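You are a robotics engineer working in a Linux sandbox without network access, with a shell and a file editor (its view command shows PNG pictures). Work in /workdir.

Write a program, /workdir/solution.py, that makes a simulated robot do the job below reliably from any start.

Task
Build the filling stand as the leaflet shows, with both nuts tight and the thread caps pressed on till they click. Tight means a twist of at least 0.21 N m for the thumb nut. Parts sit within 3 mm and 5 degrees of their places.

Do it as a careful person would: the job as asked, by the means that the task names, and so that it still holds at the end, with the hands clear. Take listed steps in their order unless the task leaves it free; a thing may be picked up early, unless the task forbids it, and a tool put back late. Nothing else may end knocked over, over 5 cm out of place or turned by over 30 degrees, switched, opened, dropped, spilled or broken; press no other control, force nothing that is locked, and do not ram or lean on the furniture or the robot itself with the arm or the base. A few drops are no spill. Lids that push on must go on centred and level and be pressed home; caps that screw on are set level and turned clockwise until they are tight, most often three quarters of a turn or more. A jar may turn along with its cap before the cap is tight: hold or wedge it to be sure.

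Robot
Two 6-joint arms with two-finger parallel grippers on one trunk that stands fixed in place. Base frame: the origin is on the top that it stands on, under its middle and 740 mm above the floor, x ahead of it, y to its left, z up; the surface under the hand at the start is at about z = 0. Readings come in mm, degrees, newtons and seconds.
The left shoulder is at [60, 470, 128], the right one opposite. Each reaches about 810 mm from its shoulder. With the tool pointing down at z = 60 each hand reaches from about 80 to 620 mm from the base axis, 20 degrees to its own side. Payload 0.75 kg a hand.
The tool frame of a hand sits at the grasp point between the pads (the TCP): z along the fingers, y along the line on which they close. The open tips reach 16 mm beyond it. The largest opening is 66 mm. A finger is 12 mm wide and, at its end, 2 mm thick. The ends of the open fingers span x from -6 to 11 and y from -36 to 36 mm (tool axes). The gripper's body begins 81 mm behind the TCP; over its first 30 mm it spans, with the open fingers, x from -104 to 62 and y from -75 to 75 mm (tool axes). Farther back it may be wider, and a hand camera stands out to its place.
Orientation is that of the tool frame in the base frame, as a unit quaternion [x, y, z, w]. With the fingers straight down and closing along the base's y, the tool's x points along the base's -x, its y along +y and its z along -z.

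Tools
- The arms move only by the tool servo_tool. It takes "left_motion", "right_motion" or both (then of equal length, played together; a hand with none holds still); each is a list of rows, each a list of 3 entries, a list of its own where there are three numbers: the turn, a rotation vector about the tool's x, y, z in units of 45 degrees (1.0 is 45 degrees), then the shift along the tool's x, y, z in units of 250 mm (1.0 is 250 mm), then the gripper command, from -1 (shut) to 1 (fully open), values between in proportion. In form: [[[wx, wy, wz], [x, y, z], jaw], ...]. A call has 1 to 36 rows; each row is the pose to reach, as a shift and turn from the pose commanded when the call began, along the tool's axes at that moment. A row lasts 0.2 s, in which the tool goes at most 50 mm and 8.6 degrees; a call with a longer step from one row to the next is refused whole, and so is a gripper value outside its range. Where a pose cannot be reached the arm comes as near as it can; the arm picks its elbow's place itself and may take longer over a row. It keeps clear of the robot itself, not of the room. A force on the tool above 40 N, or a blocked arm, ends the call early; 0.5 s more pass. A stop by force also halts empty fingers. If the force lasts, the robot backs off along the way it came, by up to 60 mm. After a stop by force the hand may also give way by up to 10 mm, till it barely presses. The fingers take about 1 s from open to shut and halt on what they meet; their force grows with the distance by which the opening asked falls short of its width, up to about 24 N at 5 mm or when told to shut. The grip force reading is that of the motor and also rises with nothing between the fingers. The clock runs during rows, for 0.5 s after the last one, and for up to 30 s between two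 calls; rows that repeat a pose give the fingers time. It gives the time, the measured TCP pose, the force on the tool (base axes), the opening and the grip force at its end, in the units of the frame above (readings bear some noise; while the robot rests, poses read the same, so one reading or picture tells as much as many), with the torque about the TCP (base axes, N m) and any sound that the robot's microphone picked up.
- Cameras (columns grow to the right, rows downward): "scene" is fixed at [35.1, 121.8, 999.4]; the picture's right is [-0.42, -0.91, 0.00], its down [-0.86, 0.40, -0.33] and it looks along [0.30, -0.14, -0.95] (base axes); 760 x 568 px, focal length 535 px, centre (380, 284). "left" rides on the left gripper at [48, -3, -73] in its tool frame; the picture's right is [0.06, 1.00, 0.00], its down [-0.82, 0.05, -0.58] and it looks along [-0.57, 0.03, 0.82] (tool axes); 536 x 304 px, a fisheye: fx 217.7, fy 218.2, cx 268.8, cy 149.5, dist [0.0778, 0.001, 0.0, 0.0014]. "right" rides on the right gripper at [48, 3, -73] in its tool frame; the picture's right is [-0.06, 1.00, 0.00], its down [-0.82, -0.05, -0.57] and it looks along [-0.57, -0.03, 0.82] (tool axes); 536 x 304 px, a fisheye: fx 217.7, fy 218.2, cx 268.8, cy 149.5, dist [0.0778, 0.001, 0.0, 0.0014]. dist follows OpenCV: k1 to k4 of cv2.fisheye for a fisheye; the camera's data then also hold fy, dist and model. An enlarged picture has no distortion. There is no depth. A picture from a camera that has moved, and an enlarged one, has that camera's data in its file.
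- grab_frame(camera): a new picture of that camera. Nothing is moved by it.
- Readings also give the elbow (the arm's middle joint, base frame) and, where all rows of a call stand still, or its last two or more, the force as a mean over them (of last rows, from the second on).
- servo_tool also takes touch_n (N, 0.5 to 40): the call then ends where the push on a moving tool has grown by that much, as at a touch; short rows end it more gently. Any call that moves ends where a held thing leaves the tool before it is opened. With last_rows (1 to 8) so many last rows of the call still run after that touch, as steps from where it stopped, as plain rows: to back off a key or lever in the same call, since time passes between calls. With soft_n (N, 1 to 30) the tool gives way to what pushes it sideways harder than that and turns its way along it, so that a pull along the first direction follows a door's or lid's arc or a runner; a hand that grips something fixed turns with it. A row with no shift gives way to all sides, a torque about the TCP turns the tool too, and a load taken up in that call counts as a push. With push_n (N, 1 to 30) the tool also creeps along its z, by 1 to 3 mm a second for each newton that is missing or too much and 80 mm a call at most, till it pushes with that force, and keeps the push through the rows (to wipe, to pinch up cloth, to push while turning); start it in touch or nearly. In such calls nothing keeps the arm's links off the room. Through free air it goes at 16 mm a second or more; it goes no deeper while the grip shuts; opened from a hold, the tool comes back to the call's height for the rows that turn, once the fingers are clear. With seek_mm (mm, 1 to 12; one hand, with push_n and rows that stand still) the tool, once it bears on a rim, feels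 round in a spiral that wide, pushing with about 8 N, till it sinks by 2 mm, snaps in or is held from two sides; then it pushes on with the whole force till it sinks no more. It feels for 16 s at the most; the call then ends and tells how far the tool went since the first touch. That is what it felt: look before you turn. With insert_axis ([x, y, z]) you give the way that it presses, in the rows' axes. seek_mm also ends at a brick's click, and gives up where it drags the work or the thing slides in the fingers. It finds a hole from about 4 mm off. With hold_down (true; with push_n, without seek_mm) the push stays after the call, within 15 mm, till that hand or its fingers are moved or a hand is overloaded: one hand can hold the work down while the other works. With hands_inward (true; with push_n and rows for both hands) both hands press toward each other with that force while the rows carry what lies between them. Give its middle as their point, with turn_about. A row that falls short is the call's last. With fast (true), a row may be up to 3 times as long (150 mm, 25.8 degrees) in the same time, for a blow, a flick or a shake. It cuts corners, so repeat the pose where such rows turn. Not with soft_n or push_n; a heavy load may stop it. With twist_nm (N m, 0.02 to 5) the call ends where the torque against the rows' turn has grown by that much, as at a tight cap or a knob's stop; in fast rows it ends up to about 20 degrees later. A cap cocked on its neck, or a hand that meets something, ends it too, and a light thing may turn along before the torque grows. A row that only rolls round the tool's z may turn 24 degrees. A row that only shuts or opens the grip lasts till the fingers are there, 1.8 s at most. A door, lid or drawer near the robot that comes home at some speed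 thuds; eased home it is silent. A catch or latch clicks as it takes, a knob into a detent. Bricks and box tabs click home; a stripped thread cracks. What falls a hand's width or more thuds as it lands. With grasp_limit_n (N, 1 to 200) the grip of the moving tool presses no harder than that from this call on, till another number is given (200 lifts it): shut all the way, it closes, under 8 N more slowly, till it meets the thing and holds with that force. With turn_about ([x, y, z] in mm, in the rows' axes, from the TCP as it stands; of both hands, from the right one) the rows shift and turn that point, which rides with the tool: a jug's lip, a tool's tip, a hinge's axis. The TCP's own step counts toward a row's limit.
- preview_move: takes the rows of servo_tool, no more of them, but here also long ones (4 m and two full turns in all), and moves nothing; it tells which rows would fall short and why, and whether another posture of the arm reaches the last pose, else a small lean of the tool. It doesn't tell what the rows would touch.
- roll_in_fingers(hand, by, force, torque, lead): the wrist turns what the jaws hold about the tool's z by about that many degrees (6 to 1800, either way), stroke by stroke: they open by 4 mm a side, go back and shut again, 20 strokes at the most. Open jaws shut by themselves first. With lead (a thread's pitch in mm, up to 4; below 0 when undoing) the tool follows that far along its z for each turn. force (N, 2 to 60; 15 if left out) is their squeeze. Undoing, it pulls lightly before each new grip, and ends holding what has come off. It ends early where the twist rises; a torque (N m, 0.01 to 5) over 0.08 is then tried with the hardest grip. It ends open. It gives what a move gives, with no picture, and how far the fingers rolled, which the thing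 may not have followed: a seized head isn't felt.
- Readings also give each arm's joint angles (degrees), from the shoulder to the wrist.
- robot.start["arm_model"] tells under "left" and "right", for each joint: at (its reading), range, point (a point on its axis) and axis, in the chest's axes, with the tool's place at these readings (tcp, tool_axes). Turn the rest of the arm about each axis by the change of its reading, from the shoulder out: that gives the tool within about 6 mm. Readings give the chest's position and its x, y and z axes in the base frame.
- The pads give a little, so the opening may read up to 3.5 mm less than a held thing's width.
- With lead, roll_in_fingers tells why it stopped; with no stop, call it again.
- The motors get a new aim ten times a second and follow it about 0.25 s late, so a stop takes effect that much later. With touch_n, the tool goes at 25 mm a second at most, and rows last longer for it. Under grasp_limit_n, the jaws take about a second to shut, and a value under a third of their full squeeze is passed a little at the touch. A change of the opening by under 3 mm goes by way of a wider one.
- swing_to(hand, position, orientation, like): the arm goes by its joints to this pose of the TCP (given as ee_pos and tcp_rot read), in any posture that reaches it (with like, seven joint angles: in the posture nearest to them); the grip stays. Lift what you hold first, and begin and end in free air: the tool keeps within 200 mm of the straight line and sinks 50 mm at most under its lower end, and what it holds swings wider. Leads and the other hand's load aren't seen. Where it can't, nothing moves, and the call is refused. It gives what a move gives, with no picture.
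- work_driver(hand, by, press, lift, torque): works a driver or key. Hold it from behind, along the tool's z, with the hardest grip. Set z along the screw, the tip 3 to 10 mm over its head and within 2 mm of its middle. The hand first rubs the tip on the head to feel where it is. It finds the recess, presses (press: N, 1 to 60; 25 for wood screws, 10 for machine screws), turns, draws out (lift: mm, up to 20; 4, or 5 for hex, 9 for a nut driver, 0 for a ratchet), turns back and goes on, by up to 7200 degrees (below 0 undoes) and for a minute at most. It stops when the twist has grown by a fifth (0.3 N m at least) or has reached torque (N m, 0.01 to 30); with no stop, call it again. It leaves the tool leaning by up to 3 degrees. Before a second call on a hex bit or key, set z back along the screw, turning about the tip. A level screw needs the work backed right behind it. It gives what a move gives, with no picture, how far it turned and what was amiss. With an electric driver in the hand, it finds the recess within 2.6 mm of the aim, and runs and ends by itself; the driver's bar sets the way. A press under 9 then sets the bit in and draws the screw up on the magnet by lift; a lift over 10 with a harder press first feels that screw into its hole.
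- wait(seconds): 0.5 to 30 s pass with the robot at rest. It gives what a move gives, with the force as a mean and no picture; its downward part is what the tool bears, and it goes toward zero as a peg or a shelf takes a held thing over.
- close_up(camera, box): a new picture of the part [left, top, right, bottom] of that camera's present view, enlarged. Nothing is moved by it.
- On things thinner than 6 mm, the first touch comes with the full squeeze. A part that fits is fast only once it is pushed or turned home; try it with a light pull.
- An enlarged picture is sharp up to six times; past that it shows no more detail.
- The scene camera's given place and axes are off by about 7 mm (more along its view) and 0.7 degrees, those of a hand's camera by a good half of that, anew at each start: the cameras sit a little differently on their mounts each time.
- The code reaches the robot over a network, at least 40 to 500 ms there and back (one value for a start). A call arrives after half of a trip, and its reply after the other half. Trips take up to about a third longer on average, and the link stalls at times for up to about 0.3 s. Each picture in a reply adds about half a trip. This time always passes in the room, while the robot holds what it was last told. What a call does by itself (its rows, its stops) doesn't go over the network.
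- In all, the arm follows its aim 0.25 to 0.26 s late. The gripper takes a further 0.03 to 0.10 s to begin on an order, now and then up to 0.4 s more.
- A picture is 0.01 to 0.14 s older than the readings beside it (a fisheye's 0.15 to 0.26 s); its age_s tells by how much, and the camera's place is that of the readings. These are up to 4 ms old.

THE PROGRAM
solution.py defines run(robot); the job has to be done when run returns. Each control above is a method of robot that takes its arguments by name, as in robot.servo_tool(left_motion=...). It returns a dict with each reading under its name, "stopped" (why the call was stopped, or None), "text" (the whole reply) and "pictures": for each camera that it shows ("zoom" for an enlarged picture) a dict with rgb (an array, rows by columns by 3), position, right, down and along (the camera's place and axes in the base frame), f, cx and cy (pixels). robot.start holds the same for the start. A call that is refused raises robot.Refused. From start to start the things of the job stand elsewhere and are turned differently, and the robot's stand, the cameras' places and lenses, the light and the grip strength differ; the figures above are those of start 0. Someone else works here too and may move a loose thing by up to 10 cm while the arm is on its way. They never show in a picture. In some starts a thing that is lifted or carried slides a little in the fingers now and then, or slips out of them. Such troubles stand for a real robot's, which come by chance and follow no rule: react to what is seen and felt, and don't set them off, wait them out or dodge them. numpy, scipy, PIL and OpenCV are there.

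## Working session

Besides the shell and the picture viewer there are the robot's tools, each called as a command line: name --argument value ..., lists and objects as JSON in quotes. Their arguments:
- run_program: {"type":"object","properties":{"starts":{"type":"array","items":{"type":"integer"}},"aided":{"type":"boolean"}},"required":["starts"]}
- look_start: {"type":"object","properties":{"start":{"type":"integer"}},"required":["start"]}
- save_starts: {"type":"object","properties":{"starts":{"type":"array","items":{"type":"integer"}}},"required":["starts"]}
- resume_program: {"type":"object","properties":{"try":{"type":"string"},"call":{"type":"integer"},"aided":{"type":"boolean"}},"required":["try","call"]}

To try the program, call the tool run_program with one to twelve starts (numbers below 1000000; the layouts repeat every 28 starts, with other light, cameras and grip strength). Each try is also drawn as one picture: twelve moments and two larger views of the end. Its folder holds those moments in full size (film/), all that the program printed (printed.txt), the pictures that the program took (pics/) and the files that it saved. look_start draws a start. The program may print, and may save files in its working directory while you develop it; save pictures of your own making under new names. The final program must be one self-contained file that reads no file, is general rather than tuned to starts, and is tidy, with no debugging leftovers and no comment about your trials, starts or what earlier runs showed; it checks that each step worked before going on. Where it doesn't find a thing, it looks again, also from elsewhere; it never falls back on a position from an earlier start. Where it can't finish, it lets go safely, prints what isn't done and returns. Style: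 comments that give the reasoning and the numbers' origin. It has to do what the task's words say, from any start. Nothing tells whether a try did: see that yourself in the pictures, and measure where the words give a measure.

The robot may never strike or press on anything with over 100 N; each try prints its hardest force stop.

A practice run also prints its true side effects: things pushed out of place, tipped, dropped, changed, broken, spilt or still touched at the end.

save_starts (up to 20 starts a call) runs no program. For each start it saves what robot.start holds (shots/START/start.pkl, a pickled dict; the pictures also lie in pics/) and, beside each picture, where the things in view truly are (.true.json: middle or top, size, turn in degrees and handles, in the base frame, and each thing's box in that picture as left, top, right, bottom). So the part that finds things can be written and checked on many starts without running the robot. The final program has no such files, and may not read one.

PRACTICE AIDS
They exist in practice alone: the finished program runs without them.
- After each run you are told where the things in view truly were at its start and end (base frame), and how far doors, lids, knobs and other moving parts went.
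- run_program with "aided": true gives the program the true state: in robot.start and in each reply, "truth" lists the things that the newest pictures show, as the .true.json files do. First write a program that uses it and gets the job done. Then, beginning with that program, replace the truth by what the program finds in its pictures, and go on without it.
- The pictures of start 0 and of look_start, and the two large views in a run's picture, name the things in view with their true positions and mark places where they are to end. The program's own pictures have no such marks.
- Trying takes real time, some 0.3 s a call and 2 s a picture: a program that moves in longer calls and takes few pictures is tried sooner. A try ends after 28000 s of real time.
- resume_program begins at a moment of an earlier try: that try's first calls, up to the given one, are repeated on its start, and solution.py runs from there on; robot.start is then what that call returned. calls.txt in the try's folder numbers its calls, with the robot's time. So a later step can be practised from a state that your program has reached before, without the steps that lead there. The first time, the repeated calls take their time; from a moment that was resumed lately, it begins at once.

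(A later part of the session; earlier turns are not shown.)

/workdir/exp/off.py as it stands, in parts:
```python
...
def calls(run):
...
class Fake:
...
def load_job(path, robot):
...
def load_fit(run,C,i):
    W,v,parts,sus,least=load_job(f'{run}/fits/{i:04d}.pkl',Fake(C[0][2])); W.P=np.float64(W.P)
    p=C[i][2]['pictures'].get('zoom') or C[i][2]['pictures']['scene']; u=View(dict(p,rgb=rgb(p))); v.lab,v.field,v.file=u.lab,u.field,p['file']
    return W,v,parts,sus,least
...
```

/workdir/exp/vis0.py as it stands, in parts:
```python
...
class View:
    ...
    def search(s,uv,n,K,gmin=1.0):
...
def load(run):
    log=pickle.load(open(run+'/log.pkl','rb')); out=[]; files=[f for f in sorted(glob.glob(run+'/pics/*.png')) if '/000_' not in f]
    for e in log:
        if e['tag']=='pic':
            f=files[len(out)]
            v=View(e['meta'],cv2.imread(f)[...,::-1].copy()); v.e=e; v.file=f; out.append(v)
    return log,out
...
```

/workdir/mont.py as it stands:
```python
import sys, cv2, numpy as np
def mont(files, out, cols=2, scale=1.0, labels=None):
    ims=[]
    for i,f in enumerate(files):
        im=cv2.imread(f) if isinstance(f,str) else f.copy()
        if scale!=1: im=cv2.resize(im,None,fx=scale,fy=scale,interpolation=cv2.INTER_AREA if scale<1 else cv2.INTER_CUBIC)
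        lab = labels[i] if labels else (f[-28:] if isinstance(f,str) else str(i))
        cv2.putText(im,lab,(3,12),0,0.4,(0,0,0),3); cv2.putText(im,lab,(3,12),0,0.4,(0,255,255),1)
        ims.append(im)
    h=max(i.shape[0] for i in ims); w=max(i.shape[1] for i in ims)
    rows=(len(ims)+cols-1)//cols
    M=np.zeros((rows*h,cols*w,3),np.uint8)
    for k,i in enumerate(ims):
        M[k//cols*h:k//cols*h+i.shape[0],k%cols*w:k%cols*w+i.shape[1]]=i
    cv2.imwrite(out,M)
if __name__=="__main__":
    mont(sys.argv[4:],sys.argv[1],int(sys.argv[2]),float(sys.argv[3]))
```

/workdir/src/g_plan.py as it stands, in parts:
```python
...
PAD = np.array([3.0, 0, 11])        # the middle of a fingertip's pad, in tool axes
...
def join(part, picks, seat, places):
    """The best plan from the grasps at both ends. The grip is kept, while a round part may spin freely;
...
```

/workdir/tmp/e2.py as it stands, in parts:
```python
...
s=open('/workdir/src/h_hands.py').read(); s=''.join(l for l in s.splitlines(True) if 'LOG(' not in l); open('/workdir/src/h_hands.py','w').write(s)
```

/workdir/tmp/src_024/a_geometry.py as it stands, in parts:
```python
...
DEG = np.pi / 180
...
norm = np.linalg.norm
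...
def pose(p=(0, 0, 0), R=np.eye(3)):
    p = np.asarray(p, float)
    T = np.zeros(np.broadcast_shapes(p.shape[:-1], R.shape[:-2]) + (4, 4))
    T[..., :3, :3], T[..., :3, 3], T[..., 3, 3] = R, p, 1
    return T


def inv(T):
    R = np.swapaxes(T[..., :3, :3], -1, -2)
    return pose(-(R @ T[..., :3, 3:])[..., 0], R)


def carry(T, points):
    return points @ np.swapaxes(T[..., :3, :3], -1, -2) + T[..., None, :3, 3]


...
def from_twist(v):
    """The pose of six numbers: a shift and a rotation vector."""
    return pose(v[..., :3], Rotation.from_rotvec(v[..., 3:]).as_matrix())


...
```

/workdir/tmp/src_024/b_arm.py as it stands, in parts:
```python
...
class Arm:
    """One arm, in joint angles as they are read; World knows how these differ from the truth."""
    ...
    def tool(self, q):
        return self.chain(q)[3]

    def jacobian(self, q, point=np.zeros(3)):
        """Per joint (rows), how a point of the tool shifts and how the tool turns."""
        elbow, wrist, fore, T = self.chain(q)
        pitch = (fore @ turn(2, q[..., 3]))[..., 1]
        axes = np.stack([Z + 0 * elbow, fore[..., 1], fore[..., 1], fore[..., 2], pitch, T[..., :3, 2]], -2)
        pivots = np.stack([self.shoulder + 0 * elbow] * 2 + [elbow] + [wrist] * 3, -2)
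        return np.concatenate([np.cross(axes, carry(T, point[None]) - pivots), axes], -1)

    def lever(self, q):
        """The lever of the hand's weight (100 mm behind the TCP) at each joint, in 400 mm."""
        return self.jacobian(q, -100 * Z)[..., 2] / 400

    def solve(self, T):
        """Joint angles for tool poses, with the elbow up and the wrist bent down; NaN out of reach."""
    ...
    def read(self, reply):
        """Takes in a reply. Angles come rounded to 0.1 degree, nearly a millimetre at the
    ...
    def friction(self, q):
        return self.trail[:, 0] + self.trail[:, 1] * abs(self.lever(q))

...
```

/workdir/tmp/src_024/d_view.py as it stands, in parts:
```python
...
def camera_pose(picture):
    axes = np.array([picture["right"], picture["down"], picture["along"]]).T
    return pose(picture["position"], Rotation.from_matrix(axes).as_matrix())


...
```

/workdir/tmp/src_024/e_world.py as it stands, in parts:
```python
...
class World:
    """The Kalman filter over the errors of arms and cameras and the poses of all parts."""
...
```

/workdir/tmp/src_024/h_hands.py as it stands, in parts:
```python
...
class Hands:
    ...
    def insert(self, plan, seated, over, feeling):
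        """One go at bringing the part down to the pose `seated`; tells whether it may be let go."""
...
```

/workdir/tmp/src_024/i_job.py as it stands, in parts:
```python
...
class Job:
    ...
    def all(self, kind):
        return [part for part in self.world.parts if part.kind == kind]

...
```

```bash
cd /workdir; cat > tmp/t68.py <<'EOF'
import glob,re,collections,numpy as np
S=collections.defaultdict(list)
for f in sorted(glob.glob('runs/01[5-8]_*/trace.txt')+glob.glob('runs/02[1-3]_*/trace.txt')):
    t=open(f).read()
    for blk in re.split(r'(?=^ *\d+ PICK)',t,flags=re.M)[1:]:
        m=re.match(r' *\d+ PICK (\w+) \[.*?\] (\w+) cost (\S+) lean (\d+) to \[(.*?)\]',blk); to=[float(x) for x in m[5].split()]
        if to[2]<10 or m[1] not in('cap','nut','spacer','lid','strainer','funnel'): continue
        blk=blk.split('PLACED')[0]+blk.split('PLACED')[1].split('\n')[0] if 'PLACED' in blk else None
        if not blk: continue
        n=blk.count('held hand'); first=re.search(r'sink \S+ -> \S+ rel \[(.*?)\]',blk)
        rel=[float(x) for x in first[1].split()] if first else [np.nan]*3
        d=np.hypot(to[0]-60,to[1]-(470 if m[2]=='left' else -470))
        S[m[1],m[2],'far' if d>490 else 'near'].append((n,round(float(np.hypot(*rel[:2])),1),int(m[4]),int(d),'F' if 'fast True' in blk else '',f[5:8]+'_'+f[14:-10]))
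for k in sorted(S):
    v=S[k]; print(k,len(v),'goes',collections.Counter(x[0] for x in v).most_common(),'miss %.1f'%np.nanmean([x[1] for x in v]))
    if k[0]=='cap' and k[2]=='far': print('    ',' '.join('%d/%.1f/l%d/%d%s/%s'%x for x in v))
EOF
python3 tmp/t68.py; sed -n 1,34p src/b_arm.py; cat > tmp/t69.py <<'EOF'
exec(open('/workdir/exp/off.py').read())
run,state,a,b,side=sys.argv[1:6]; run='runs/'+run; C=calls(run)
st=[s for s in sorted(os.listdir(run+'/states')) if int(s[:4])<=int(state)][-1]
J=load_job(f'{run}/states/{st}',Fake(C[0][2])); W=J.world; arm=J.arms[side=='left']; q0=None
for i in range(int(a),int(b)):
    n,k,r,t=C[i]
    if not isinstance(r,dict) or side+'_joint angles' not in r: continue
    arm.read(r); T=W.tool(arm)
    if q0 is None: q0=arm.q; print('q',q0/DEG,'friction',arm.friction(q0)/DEG,'other',J.arms[side!='left'].friction(q0)/DEG); print(arm.jacobian(q0,PAD)[:,:3].T*DEG)
    print(i,n[:5],carry(T,PAD[None])[0].round(1),((arm.q-q0)/DEG).round(2),r[side+'_contact_force'],{x:k[x] for x in k if x in('push_n','seek_mm')} or '',r.get('heard') or '')
EOF
python3 tmp/t69.py 017_start35 594 605 633 left
```

```text
('cap', 'left', 'far') 11 goes [(1, 5), (3, 3), (2, 3)] miss 2.0
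     3/2.8/l10/513/015_0 3/3.6/l10/513F/015_2 1/1.4/l20/518F/015_3 2/1.0/l10/518F/015_4 1/1.0/l20/520F/015_8 3/4.9/l20/539/017_35 1/0.4/l20/551F/017_37 1/1.5/l10/522F/017_38 2/2.6/l20/562F/017_42 1/0.7/l20/533F/017_44 2/2.1/l20/524F/017_46
('cap', 'right', 'far') 11 goes [(1, 7), (2, 3), (3, 1)] miss 1.6
     1/0.9/l20/540F/015_0 1/0.9/l10/507F/015_1 2/2.2/l20/555F/015_15 3/1.3/l20/553/015_3 1/3.3/l10/496/015_6 2/1.6/l10/496/015_6 2/4.0/l10/496/015_6 1/0.4/l20/524F/017_35 1/0.9/l20/545F/017_39 1/0.8/l20/562F/017_41 1/1.2/l20/553F/017_45
('cap', 'right', 'near') 18 goes [(1, 18)] miss 1.0
('funnel', 'left', 'far') 25 goes [(1, 23), (2, 2)] miss 1.2
('funnel', 'right', 'far') 7 goes [(1, 5), (2, 2)] miss 1.9
('funnel', 'right', 'near') 34 goes [(1, 33), (2, 1)] miss 0.8
('lid', 'left', 'far') 18 goes [(1, 17), (2, 1)] miss 1.8
('lid', 'right', 'far') 1 goes [(1, 1)] miss 1.5
('lid', 'right', 'near') 26 goes [(1, 26)] miss 1.4
('nut', 'left', 'far') 8 goes [(2, 4), (1, 3), (3, 1)] miss 1.2
('nut', 'right', 'far') 9 goes [(1, 4), (3, 3), (2, 1), (4, 1)] miss 1.9
('nut', 'right', 'near') 17 goes [(1, 15), (2, 2)] miss 1.1
('spacer', 'left', 'far') 15 goes [(1, 15)] miss 0.9
('spacer', 'right', 'far') 14 goes [(1, 12), (3, 1), (2, 1)] miss 1.4
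('spacer', 'right', 'near') 28 goes [(1, 28)] miss 1.2
('strainer', 'right', 'far') 10 goes [(1, 10)] miss 1.2
('strainer', 'right', 'near') 39 goes [(1, 39)] miss 1.2


# ---------------------------------------------------------------------------------------- arms

# Link lengths and joint ranges, from robot.start["arm_model"]. The ranges are cut by a few
# degrees, and the elbow's so that it never straightens (at 11 degrees), where it can't steer.
UPPER_ARM, FOREARM, HAND = np.array([59.55, 0, 300]), 300.0, 199.7
LOWEST = np.array([-170, -95, 22, -170, -100, -170]) * DEG
HIGHEST = np.array([170, 66, 172, 170, 122, 170]) * DEG
WIDEST = 66.0
# How far each joint trails its aim (degrees, measured): by friction against the way it moves, by
# more friction per 400 mm of the hand's lever, and by sag per such lever. Arm.learn refines them.
TRAIL = np.array([[0.17, 0, 0], [0.25, 0.75, 1.15], [0.35, 0.2, 0.45], [0.2, 0, 1.3], [0.24, 0, 1.3], [0.22, 0, 0]]) * DEG
# A joint at rest sticks. A pulse of one row moves it by 2/3 of what it has beyond so many times its friction.
BREAKAWAY, PULSE_GAIN = np.array([1.8, 1.45, 1.5, 1.65, 1.75, 1.6]), 0.67


class Arm:
    """One arm, in joint angles as they are read; World knows how these differ from the truth."""

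    def __init__(self, robot, side):
        self.robot, self.side = robot, side
        self.out = 1 if side == "left" else -1
        self.shoulder = np.array([60.0, 470 * self.out, 128])
        self.load, self.held = None, 0.0            # the part in the fingers, and its width there
        self.trail, self.trail_doubt = TRAIL.copy(), np.tile(np.diag([0.05, 0.07, 0.1]) ** 2 * DEG ** 2, (6, 1, 1))
        self.breakaway = np.c_[BREAKAWAY, BREAKAWAY]
        self.read(robot.start)
        self.opening, self.aim, self.hold = self.width, None, None

    def chain(self, q):
        """Elbow, wrist, the forearm's axes and the tool's pose."""
        swivel = turn(2, q[..., 0])
        elbow = self.shoulder + swivel @ turn(1, q[..., 1]) @ UPPER_ARM
q [-62.86  24.4   54.41   0.81  79.2   -8.72] friction [0.17 1.2  0.5  0.18 0.23 0.21] other [0.19 1.29 0.47 0.2  0.2  0.22]
[[ 8.5   0.88 -1.1   3.22 -1.56  0.04]
 [ 4.41 -1.71  2.15  1.66  3.06  0.03]
 [-0.   -9.57 -6.47  0.04 -1.33 -0.  ]]
605 servo [312.1  -8.7 238. ] [0. 0. 0. 0. 0. 0.] [-1.6, 5.7, -7.0]  
606 servo [308.6  -7.7 241.2] [ 0.04  0.   -0.76 -0.82  1.26  0.02] [-9.4, 17.7, -11.7]  
607 servo [309.4  -7.8 233.9] [ 0.1   1.09 -1.39 -0.79  2.13  0.01] [-4.5, 6.3, -6.4]  
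608 servo [309.8  -9.3 234.8] [ 0.11  1.06 -1.41 -0.94  1.71  0.01] [0.0, -3.1, 1.7]  
609 servo [309.3  -8.5 234.8] [ 0.17  1.05 -1.44 -1.1   2.    0.03] [-6.0, 9.5, -8.4]  
610 servo [308.7  -7.5 235.6] [ 0.17  1.07 -1.71 -1.11  2.52 -0.12] [-1.0, -0.2, 0.2]  
611 servo [309.9  -9.2 236.6] [ 0.17  1.48 -2.51 -1.02  2.71 -0.09] [-8.0, 15.1, -11.1]  
612 servo [310.6  -9.9 233.4] [ 0.23  1.98 -2.8  -1.11  2.91 -0.07] [-10.2, 18.0, -11.9]  
613 servo [311.7 -11.1 231.3] [ 0.36  2.15 -2.63 -1.35  2.41  0.  ] [9.6, -19.8, 14.4]  
614 servo [311.9 -11.1 231.2] [ 0.36  2.1  -2.52 -1.31  2.29  0.01] [-4.3, 11.5, -6.7]  
615 servo [312.  -11.2 231.2] [ 0.34  2.14 -2.58 -1.24  2.31 -0.  ] [8.1, -14.8, 14.1]  
616 servo [312.4 -11.8 231.1] [ 0.34  2.14 -2.52 -1.23  2.06  0.  ] [7.4, -15.7, 14.9]  
617 servo [312.6 -11.8 231.2] [ 0.35  2.22 -2.69 -1.2   2.21  0.01] [-0.9, 4.4, 2.3]  
618 servo [311.1  -9.8 245.2] [-0.15  0.58 -2.34  0.    1.78 -0.08] [8.8, -18.8, 10.3]  
621 servo [310.3  -8.1 239. ] [-0.17 -0.88  1.37  0.08 -1.06 -0.11] [-2.2, 5.2, -5.7]  
622 servo [307.6  -7.6 237.9] [-0.17 -0.68  1.07 -0.51 -0.23 -0.09] [-7.2, 13.8, -10.1]  
623 servo [309.4  -9.4 236.6] [-0.05 -0.1   0.39 -0.61 -0.13 -0.06] [-1.3, 0.8, -1.1]  
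624 servo [310.2 -10.1 233.4] [-0.05  0.31  0.28 -0.5  -0.12 -0.07] [-3.4, 5.1, -4.5]  
625 servo [310.2 -10.5 231.1] [-0.07  0.55  0.27 -0.52 -0.1  -0.08] [1.0, 0.1, -0.4]  
626 servo [310.2 -10.5 230.9] [-0.07  0.53  0.35 -0.52 -0.16 -0.08] [-0.8, 1.6, 1.8]  
627 servo [309.9 -10.  231. ] [-0.07  0.55  0.26 -0.51  0.05 -0.09] [-9.5, 18.6, -9.7]  
628 servo [310.3 -10.5 230.7] [-0.06  0.63  0.19 -0.51 -0.   -0.09] [-4.0, 6.3, 1.4]  
629 servo [310.2 -10.5 230.8] [-0.07  0.62  0.19 -0.51  0.   -0.09] [-6.6, 10.0, -2.3]  
630 servo [310.3 -10.6 230.8] [-0.07  0.63  0.19 -0.51 -0.03 -0.08] [-2.7, 5.6, 0.7]  
631 servo [310.4 -10.6 230.7] [-0.06  0.66  0.16 -0.51 -0.02 -0.08] [4.3, -9.3, 12.0]  
632 servo [310.3 -10.4 230.5] [-0.06  0.55  0.39 -0.51 -0.18 -0.08] [7.9, -15.4, 16.8]  
```

```bash
cd /workdir; export OMP_NUM_THREADS=1; cat > tmp/t70.py <<'EOF'
exec(open('/workdir/exp/off.py').read())
R=[]
for run in sorted(glob.glob('runs/017_*')+glob.glob('runs/015_*')):
    C=calls(run); robot=Fake(C[0][2]); arms={s:Arm(robot,s) for s in('right','left')}; aim={}; since={'right':0,'left':0}
    for i,(n,k,r,t) in enumerate(C[1:],1):
        if not isinstance(r,dict) or 'right_joint angles' not in r: continue
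        for s,a in arms.items():
            q0=a.q; a.read(r)
            if n=='swing_to' and k['hand']==s: aim[s]=pose(k['position'],Rotation.from_quat(k['orientation']).as_matrix())
            if n=='servo_tool' and s+'_motion' in k and s in aim:
                w,x,_=k[s+'_motion'][-1]; aim[s]=aim[s]@from_twist(np.r_[np.array(x)*250,np.array(w)*45*DEG])
                since[s]=since[s]+1 if len(k[s+'_motion'])==2 else 0
                if len(k[s+'_motion'])==2 and not r['stopped']:
                    qa=a.solve(aim[s]); R.append([int(run[5:8])*100+int(run[14:]),i,s=='left',since[s],*(q0[1:5]/DEG),*((a.q-q0)[:3]/DEG),*((qa-q0)[:3]/DEG),norm(r[s+'_contact_force']),a.width,a.lever(q0)[2]])
R=np.array(R); np.save('tmp/nudges.npy',R); print(R.shape)
for left in (0,1):
  for lo,hi in((20,45),(45,55),(55,65),(65,80),(80,100),(100,170)):
    for name,m in (('cap',abs(R[:,15]-15)<1.5),('nut',abs(R[:,15]-26.5)<1.6),('rest',(abs(R[:,15]-15)>1.5)&(abs(R[:,15]-26.5)>1.6))):
      x=R[(R[:,2]==left)&(R[:,5]>lo)&(R[:,5]<hi)&m]
      if len(x)>15: print('LR'[1-left],lo,hi,name,len(x),'creep<-.25: %.2f  >.25: %.2f  mean %.2f | aim-q %.2f lever %.2f| force %.1f >15: %.2f'%((x[:,10]<-.25).mean(),(x[:,10]>.25).mean(),x[:,10].mean(),np.nanmedian(x[:,13]),x[:,16].mean(),np.median(x[:,14]),(x[:,14]>15).mean()))
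x=R[(R[:,0]==1735)&(R[:,1]>604)&(R[:,1]<626)]; print(x[:,[1,3,5,9,10,12,13,14]])
EOF
python3 tmp/t70.py; sed -n 40,52p src/b_arm.py
```

```text
(5902, 17)
R 20 45 cap 103 creep<-.25: 0.38  >.25: 0.18  mean -0.13 | aim-q -0.27 lever -0.76| force 16.4 >15: 0.57
R 20 45 nut 83 creep<-.25: 0.20  >.25: 0.07  mean -0.12 | aim-q -0.25 lever -0.77| force 15.2 >15: 0.51
R 20 45 rest 144 creep<-.25: 0.32  >.25: 0.28  mean -0.11 | aim-q -0.37 lever -0.74| force 17.3 >15: 0.56
R 45 55 cap 215 creep<-.25: 0.20  >.25: 0.11  mean -0.08 | aim-q -0.37 lever -0.79| force 12.1 >15: 0.37
R 45 55 nut 145 creep<-.25: 0.21  >.25: 0.06  mean -0.08 | aim-q -0.27 lever -0.80| force 12.3 >15: 0.40
R 45 55 rest 360 creep<-.25: 0.10  >.25: 0.07  mean -0.03 | aim-q -0.34 lever -0.74| force 9.9 >15: 0.29
R 55 65 cap 100 creep<-.25: 0.18  >.25: 0.15  mean -0.04 | aim-q -0.37 lever -0.79| force 9.7 >15: 0.20
R 55 65 nut 26 creep<-.25: 0.08  >.25: 0.12  mean 0.05 | aim-q -0.45 lever -0.83| force 7.5 >15: 0.19
R 55 65 rest 374 creep<-.25: 0.05  >.25: 0.04  mean -0.01 | aim-q -0.34 lever -0.75| force 8.4 >15: 0.19
R 65 80 cap 101 creep<-.25: 0.01  >.25: 0.01  mean -0.01 | aim-q -0.34 lever -0.75| force 5.2 >15: 0.02
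R 65 80 rest 841 creep<-.25: 0.01  >.25: 0.01  mean -0.01 | aim-q -0.33 lever -0.75| force 6.1 >15: 0.05
R 80 100 cap 347 creep<-.25: 0.01  >.25: 0.00  mean -0.01 | aim-q -0.33 lever -0.73| force 5.2 >15: 0.03
R 80 100 nut 277 creep<-.25: 0.00  >.25: 0.00  mean 0.00 | aim-q -0.33 lever -0.74| force 4.2 >15: 0.00
R 80 100 rest 861 creep<-.25: 0.01  >.25: 0.00  mean -0.01 | aim-q -0.31 lever -0.74| force 4.6 >15: 0.02
R 100 170 cap 96 creep<-.25: 0.00  >.25: 0.00  mean -0.01 | aim-q -0.39 lever -0.85| force 4.3 >15: 0.00
R 100 170 nut 23 creep<-.25: 0.00  >.25: 0.00  mean -0.01 | aim-q -0.26 lever -0.57| force 3.6 >15: 0.00
R 100 170 rest 434 creep<-.25: 0.00  >.25: 0.00  mean -0.00 | aim-q -0.35 lever -0.76| force 4.0 >15: 0.00
L 20 45 cap 42 creep<-.25: 0.12  >.25: 0.24  mean 0.04 | aim-q -0.35 lever -0.79| force 15.5 >15: 0.52
L 20 45 nut 33 creep<-.25: 0.27  >.25: 0.09  mean -0.18 | aim-q -0.26 lever -0.76| force 18.9 >15: 0.61
L 20 45 rest 199 creep<-.25: 0.26  >.25: 0.33  mean 0.02 | aim-q -0.33 lever -0.71| force 16.8 >15: 0.58
L 45 55 cap 193 creep<-.25: 0.13  >.25: 0.20  mean 0.05 | aim-q -0.41 lever -0.83| force 12.4 >15: 0.40
L 45 55 nut 75 creep<-.25: 0.17  >.25: 0.28  mean 0.06 | aim-q -0.34 lever -0.79| force 14.4 >15: 0.45
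L 45 55 rest 232 creep<-.25: 0.15  >.25: 0.14  mean 0.00 | aim-q -0.38 lever -0.84| force 12.5 >15: 0.39
L 55 65 cap 182 creep<-.25: 0.07  >.25: 0.31  mean 0.20 | aim-q -0.45 lever -0.83| force 10.4 >15: 0.27
L 55 65 nut 51 creep<-.25: 0.06  >.25: 0.04  mean -0.02 | aim-q -0.37 lever -0.80| force 6.5 >15: 0.16
L 55 65 rest 152 creep<-.25: 0.07  >.25: 0.13  mean 0.03 | aim-q -0.40 lever -0.87| force 10.2 >15: 0.25
L 65 80 cap 44 creep<-.25: 0.05  >.25: 0.20  mean 0.10 | aim-q -0.94 lever -0.82| force 8.0 >15: 0.30
L 65 80 rest 32 creep<-.25: 0.00  >.25: 0.12  mean 0.05 | aim-q -0.39 lever -0.80| force 6.9 >15: 0.00
L 80 100 rest 20 creep<-.25: 0.00  >.25: 0.00  mean -0.01 | aim-q -0.34 lever -0.68| force 4.4 >15: 0.00
L 100 170 rest 24 creep<-.25: 0.00  >.25: 0.00  mean -0.01 | aim-q -0.29 lever -0.60| force 4.6 >15: 0.00
[[606.     1.    54.41   0.    -0.76  -1.58  -0.24  23.21]
 [607.     2.    53.66   1.08  -0.63  -1.09  -0.24  10.04]
 [608.     3.    53.03  -0.03  -0.02  -1.59  -0.24   3.54]
 [609.     4.    53.    -0.01  -0.03  -1.59  -0.24  14.03]
 [610.     5.    52.97   0.02  -0.26  -1.59  -0.24   1.04]
 [611.     6.    52.71   0.4   -0.8   -1.33  -0.24  20.38]
 [612.     7.    51.9    0.51  -0.3   -1.23   0.57  23.87]
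 [613.     8.    51.61   0.17   0.18  -1.34   0.86  26.3 ]
 [614.     9.    51.79  -0.04   0.1   -1.34   0.68  13.99]
 [615.    10.    51.89   0.04  -0.06  -1.24   0.58  21.99]
 [616.    11.    51.83   0.     0.06  -1.14   0.64  22.87]
 [617.    12.    51.89   0.08  -0.17  -1.03   0.58   5.05]
 [622.     1.    55.78   0.2   -0.29  -1.4   -0.23  18.56]
 [623.     2.    55.49   0.59  -0.69  -1.34  -0.23   1.88]
 [624.     3.    54.8    0.41  -0.11  -1.35   0.46   7.6 ]
 [625.     4.    54.69   0.25  -0.01  -1.36   0.56   1.08]]
    def tool(self, q):
        return self.chain(q)[3]

    def jacobian(self, q, point=np.zeros(3)):
        """Per joint (rows), how a point of the tool shifts and how the tool turns."""
        elbow, wrist, fore, T = self.chain(q)
        pitch = (fore @ turn(2, q[..., 3]))[..., 1]
        axes = np.stack([Z + 0 * elbow, fore[..., 1], fore[..., 1], fore[..., 2], pitch, T[..., :3, 2]], -2)
        pivots = np.stack([self.shoulder + 0 * elbow] * 2 + [elbow] + [wrist] * 3, -2)
        return np.concatenate([np.cross(axes, carry(T, point[None]) - pivots), axes], -1)

    def lever(self, q):
        """The lever of the hand's weight (100 mm behind the TCP) at each joint, in 400 mm."""
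```

```bash
cd /workdir; export OMP_NUM_THREADS=1; cat > tmp/t71.py <<'EOF'
exec(open('/workdir/exp/off.py').read())
R=[]
for run in sorted(glob.glob('runs/017_*')+glob.glob('runs/015_*')):
    C=calls(run); robot=Fake(C[0][2]); arms={s:Arm(robot,s) for s in('right','left')}; aim={}; since={'right':0,'left':0}
    for i,(n,k,r,t) in enumerate(C[1:],1):
        if not isinstance(r,dict) or 'right_joint angles' not in r: continue
        for s,a in arms.items():
            q0=a.q; a.read(r)
            if n=='swing_to' and k['hand']==s: aim[s]=pose(k['position'],Rotation.from_quat(k['orientation']).as_matrix()); since[s]=0
            if n=='servo_tool' and s+'_motion' in k and s in aim:
                w,x,_=k[s+'_motion'][-1]; aim[s]=aim[s]@from_twist(np.r_[np.array(x)*250,np.array(w)*45*DEG]); since[s]+=1
                if len(k[s+'_motion'])==2 and not r['stopped']:
                    qa=a.solve(aim[s]); tau=a.jacobian(a.q)@np.r_[r[s+'_contact_force'],1000*np.array(r[s+'_wrist_torque'])]/1000
                    R.append([int(run[5:8])*100+int(run[14:]),i,s=='left',since[s],a.q[2]/DEG,(qa-a.q)[2]/DEG-0.45*a.lever(a.q)[2],tau[2],(a.q-q0)[2]/DEG])
R=np.array(R); R=R[np.isfinite(R).all(1)]
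for lo,hi in((20,45),(45,60),(60,80),(80,100),(100,170)):
    m=(R[:,4]>lo)&(R[:,4]<hi); x=R[m]; A=np.c_[x[:,5],np.ones(len(x))]; c=np.linalg.lstsq(A,x[:,6],rcond=None)[0]; e=x[:,6]-A@c
    ac=[np.corrcoef(e[:-L][g],e[L:][g])[0,1] for L in(1,2,4,8) for g in [(x[L:,0]==x[:-L,0])&(x[L:,1]-x[:-L,1]==L)]]
    print(lo,hi,len(x),'coef',c,'sd %.2f'%e.std(),'autocorr',np.array(ac),'sd by calls since swing',[round(e[(x[:,3]>=a)&(x[:,3]<b)].std(),2) for a,b in((0,30),(30,100),(100,250),(250,900))],
      'kick',[round((abs(x[:,7])>.25)[(x[:,3]>=a)&(x[:,3]<b)].mean(),2) for a,b in((0,30),(30,100),(100,250),(250,900))])
EOF
python3 tmp/t71.py 2>&1 | sed 's/np.float64//g'
```

```text
20 45 607 coef [1.08 0.06] sd 3.96 autocorr [ 0.05  0.06 -0.05  0.2 ] sd by calls since swing [(3.61), (3.87), (4.23), (3.68)] kick [(0.52), (0.58), (0.47), (0.69)]
45 60 1685 coef [1.77 0.15] sd 3.42 autocorr [ 0.09  0.04  0.05 -0.04] sd by calls since swing [(3.61), (3.34), (3.56), (3.0)] kick [(0.25), (0.21), (0.29), (0.27)]
60 80 1491 coef [ 2.61 -0.01] sd 2.55 autocorr [0.16 0.06 0.04 0.09] sd by calls since swing [(2.61), (2.6), (2.48), (2.59)] kick [(0.08), (0.03), (0.13), (0.1)]
80 100 1520 coef [-1.54  0.05] sd 1.80 autocorr [0.19 0.18 0.09 0.03] sd by calls since swing [(1.93), (1.67), (1.88), (1.69)] kick [(0.02), (0.0), (0.01), (0.02)]
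100 170 576 coef [-1.96 -0.  ] sd 1.60 autocorr [0.23 0.09 0.13 0.25] sd by calls since swing [(1.6), (1.48), (1.69), (1.55)] kick [(0.0), (0.01), (0.0), (0.0)]
```

```bash
cd /workdir; rm -f tmp/m.png; python3 - <<'EOF'
import glob,os,sys,re,collections,numpy as np
sys.path.insert(0,'/workdir')
from mont import mont
run='/workdir/runs/024_start60'
F=sorted(glob.glob(run+'/pics/*.png')); k=[i for i,f in enumerate(F) if 'scene' in f]; print([os.path.basename(F[i]) for i in k]); k=k[-1]
import json
H=[f for f in F[k-22:k] if json.load(open(f[:-3]+'json'))['position'][2]<800][-9:]
mont(H+[F[k]],'/workdir/tmp/m.png',5,0.5)
L=[l.split() for l in open(run+'/calls.txt')]; b=[i for i,l in enumerate(L) if 'grab_frame' in l][-1]
print(' '.join('%s%.0f'%({'servo_tool':'','swing_to':'w','close_up':'|%s PIC'%L[i][0]}.get(L[i][3],L[i][3]),float(L[i][1])-float(L[i-1][1])) for i in range(b-230,b)))
S=collections.defaultdict(list)
for f in sorted(glob.glob('runs/01[5-8]_*/trace.txt')+glob.glob('runs/02[1-3]_*/trace.txt')):
    for l in open(f):
        if 'PICK' in l: kind=l.split()[2]
        if m:=re.search(r'sink \S+ -> \S+ rel \[(.*?)\]',l): S[kind].append(np.hypot(*[float(x) for x in m[1].split()[:2]]))
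for k,v in S.items(): print(k,len(v),np.sort(v)[-6:].round(1))
EOF
```

```text
['000_scene.png', '008_scene.png', '503_scene.png', '662_scene.png']
1 1 1 1 1 1 2 4 |388 PIC0 2 1 1 1 1 1 1 1 1 1 2 1 1 1 1 1 1 1 1 1 1 1 1 1 1 1 1 2 1 1 1 1 1 1 1 2 4 |426 PIC0 1 1 1 1 w1 1 1 1 1 1 1 1 1 1 1 1 1 1 1 1 1 2 3 5 8 |452 PIC0 |453 PIC0 2 8 grab_frame0 |457 PIC0 |458 PIC0 |459 PIC0 |460 PIC0 |461 PIC0 |462 PIC0 4 |464 PIC0 5 |466 PIC0 4 |468 PIC0 4 |470 PIC0 4 |472 PIC0 5 |474 PIC0 5 |476 PIC0 8 2 |479 PIC0 8 1 4 |483 PIC0 3 |485 PIC0 4 |487 PIC0 4 |489 PIC0 6 |491 PIC0 11 6 |494 PIC0 2 1 1 1 1 1 1 1 1 1 1 1 2 6 |509 PIC0 2 1 1 1 1 1 1 1 1 1 1 1 1 1 1 1 1 1 1 1 1 1 1 1 1 1 1 1 1 1 1 1 2 |543 PIC0 |544 PIC0 2 1 1 1 1 1 1 1 1 1 1 1 1 1 1 1 1 1 1 1 1 1 1 1 1 2 |571 PIC0 |572 PIC0 2 1 1 1 1 1 1 1 1 1 1 1 1 1 1 1 1 1 1 1 1 1 1 1 1 1 1 1 17 w1 1 3 |605 PIC0 |606 PIC0 |607 PIC1 |608 PIC1 4
tray 58 [1.4 1.4 1.5 1.6 1.6 1.6]
bottle 188 [4.1 4.2 4.5 4.5 4.6 5.1]
spacer 117 [2.5 2.6 2.6 2.9 4.7 5.6]
rail 54 [1.5 1.5 1.6 1.9 2.  2.3]
nut 52 [2.9 3.1 3.1 3.9 4.8 5.3]
cap 74 [3.4 3.6 4.  4.5 4.5 4.9]
funnel 144 [3.2 3.5 3.5 3.6 4.2 4.4]
strainer 98 [2.7 2.7 2.7 3.3 3.8 5.5]
lid 98 [3.7 3.7 5.1 5.4 5.4 6.7]
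```

View /workdir/tmp/m.png

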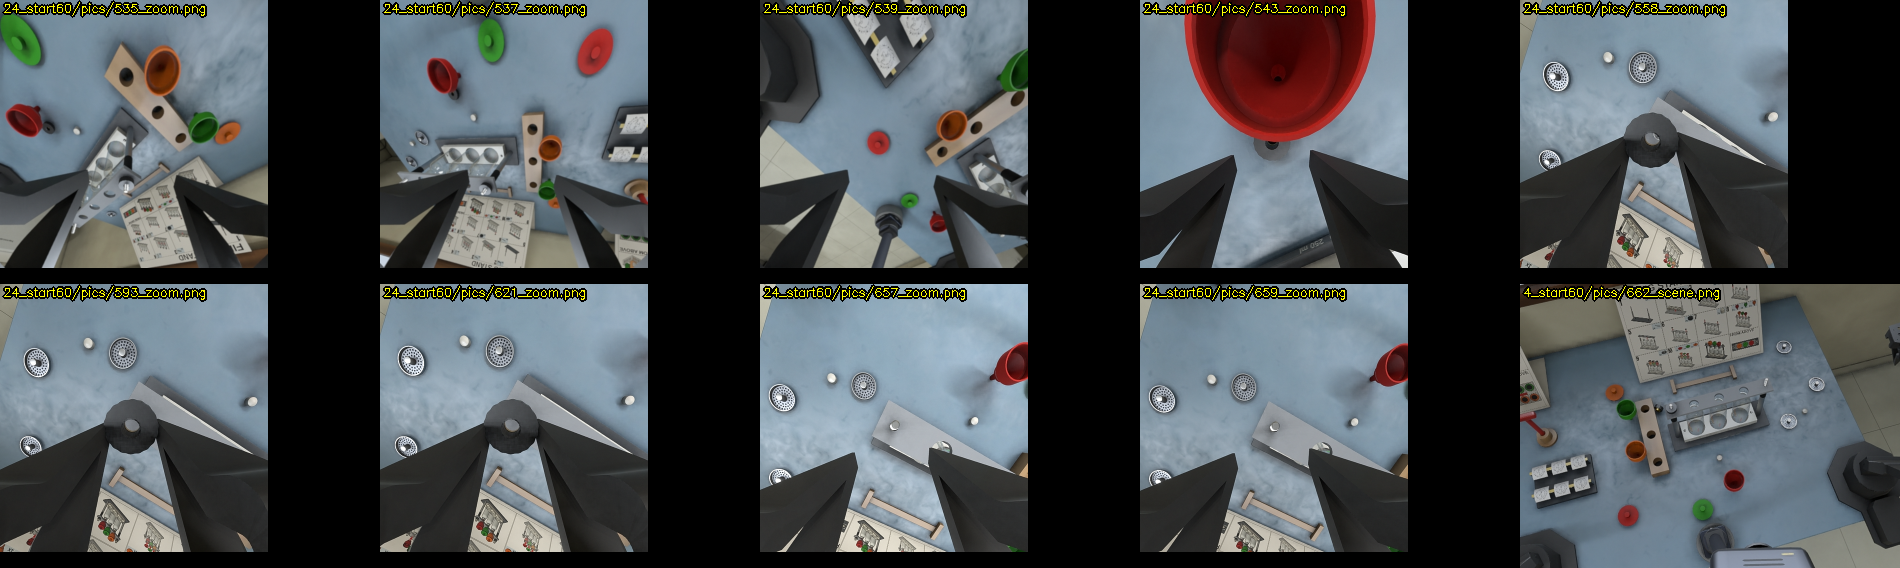

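```bash
cd /workdir; export OMP_NUM_THREADS=1; cat > tmp/t72.py <<'EOF'
exec(open('/workdir/exp/off.py').read())
C0=pickle.load(open('runs/022_start49/calls.pkl','rb'))[2]; robot=Fake(C0); arms=[Arm(robot,s) for s in('right','left')]; W=World(arms,C0)
for run,ns in (('60',(543,558,593,621,657)),('58',(694,711,726,760)),('75',(609,638,677,716))):
  for n in ns:
    p=json.load(open(f'runs/024_start{run}/pics/{n}_zoom.json')); o=[]
    for a in arms:
        T=camera_pose(p)@inv(W.mounts[a]); o.append('%s pad %s q %s'%(a.side[0],carry(T,PAD[None])[0].round(1),(a.solve(T)/DEG).round()))
    print(run,n,*o,'z',T[:3,2])
EOF
python3 tmp/t72.py; rm -f tmp/m.png; python3 - <<'EOF'
import cv2,sys
sys.path.insert(0,'/workdir')
from mont import mont
P='/workdir/runs/024_start60/pics/'
ims=[cv2.resize(cv2.imread(P+f'{n}_zoom.png')[180:380,160:360],None,fx=2,fy=2,interpolation=cv2.INTER_CUBIC) for n in (558,621)]
ims.append(cv2.resize(cv2.imread(P+'662_scene.png')[150:350,240:560],None,fx=2,fy=2,interpolation=cv2.INTER_CUBIC))
import numpy as np
cv2.imwrite('/workdir/tmp/m.png',np.hstack(ims))
EOF
```

```text
60 543 r pad [ 172.5 -107.1   54.9] q [ 69.   8. 112.   8.  55.  92.] l pad [ 172.3 -107.7   55. ] q [-78.  nan  nan  nan  nan  nan] z [-0.07  0.12 -0.99]
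60 558 r pad [ 338.3 -225.2  244.4] q [ 44.  13.  69.  -5. 112.   8.] l pad [ 338.9 -225.6  244.7] q [-65.  nan  nan  nan  nan  nan] z [-0.12 -0.23 -0.97]
60 593 r pad [ 340.2 -225.3  246. ] q [ 44.  14.  68.  -5. 112.   8.] l pad [ 340.7 -225.6  246.2] q [-65.  nan  nan  nan  nan  nan] z [-0.12 -0.23 -0.97]
60 621 r pad [ 341.  -225.5  243.3] q [ 43.  13.  69.  -4. 111.   7.] l pad [ 341.5 -225.9  243.5] q [-65.  nan  nan  nan  nan  nan] z [-0.12 -0.21 -0.97]
60 657 r pad [ 356.2 -218.8  278.7] q [ 38.  20.  52.   4. 122.   9.] l pad [ 356.7 -219.2  278.8] q [-62.  nan  nan  nan  nan  nan] z [-0.24 -0.11 -0.97]
58 694 r pad [319.7  27.3 246.9] q [64. nan nan nan nan nan] l pad [319.4  26.8 247.2] q [-58.  29.  42.  -3.  99.  -2.] z [ 0.04 -0.16 -0.99]
58 711 r pad [319.4  26.8 246.9] q [64. nan nan nan nan nan] l pad [319.   26.3 247.2] q [-58.  29.  43.  -3.  98.  -2.] z [ 0.04 -0.17 -0.98]
58 726 r pad [318.8  29.8 247.8] q [65. nan nan nan nan nan] l pad [318.4  29.3 248.1] q [-58.  28.  45.  -3.  98.  -2.] z [ 0.04 -0.18 -0.98]
58 760 r pad [324.8  14.7 274.4] q [66. nan nan nan nan nan] l pad [324.4  14.3 274.7] q [-58.  25.  46.  -6.  91.  -3.] z [ 0.08 -0.32 -0.94]
75 609 r pad [328.6   7.4 242.3] q [65. nan nan nan nan nan] l pad [328.2   6.9 242.6] q [-58.  24.  54.  -5.  83.  -1.] z [ 0.1  -0.33 -0.94]
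75 638 r pad [329.3   9.1 244.6] q [66. nan nan nan nan nan] l pad [328.9   8.6 244.9] q [-58.  23.  55.  -5.  82.  -1.] z [ 0.11 -0.33 -0.94]
75 677 r pad [330.    9.2 242.2] q [66. nan nan nan nan nan] l pad [329.6   8.8 242.5] q [-58.  23.  56.  -4.  81.  -1.] z [ 0.12 -0.33 -0.94]
75 716 r pad [346.5   0.4 277.1] q [64. nan nan nan nan nan] l pad [346.2   0.  277.5] q [-52.  22.  53. -17.  78.  -2.] z [ 0.04 -0.51 -0.86]
```

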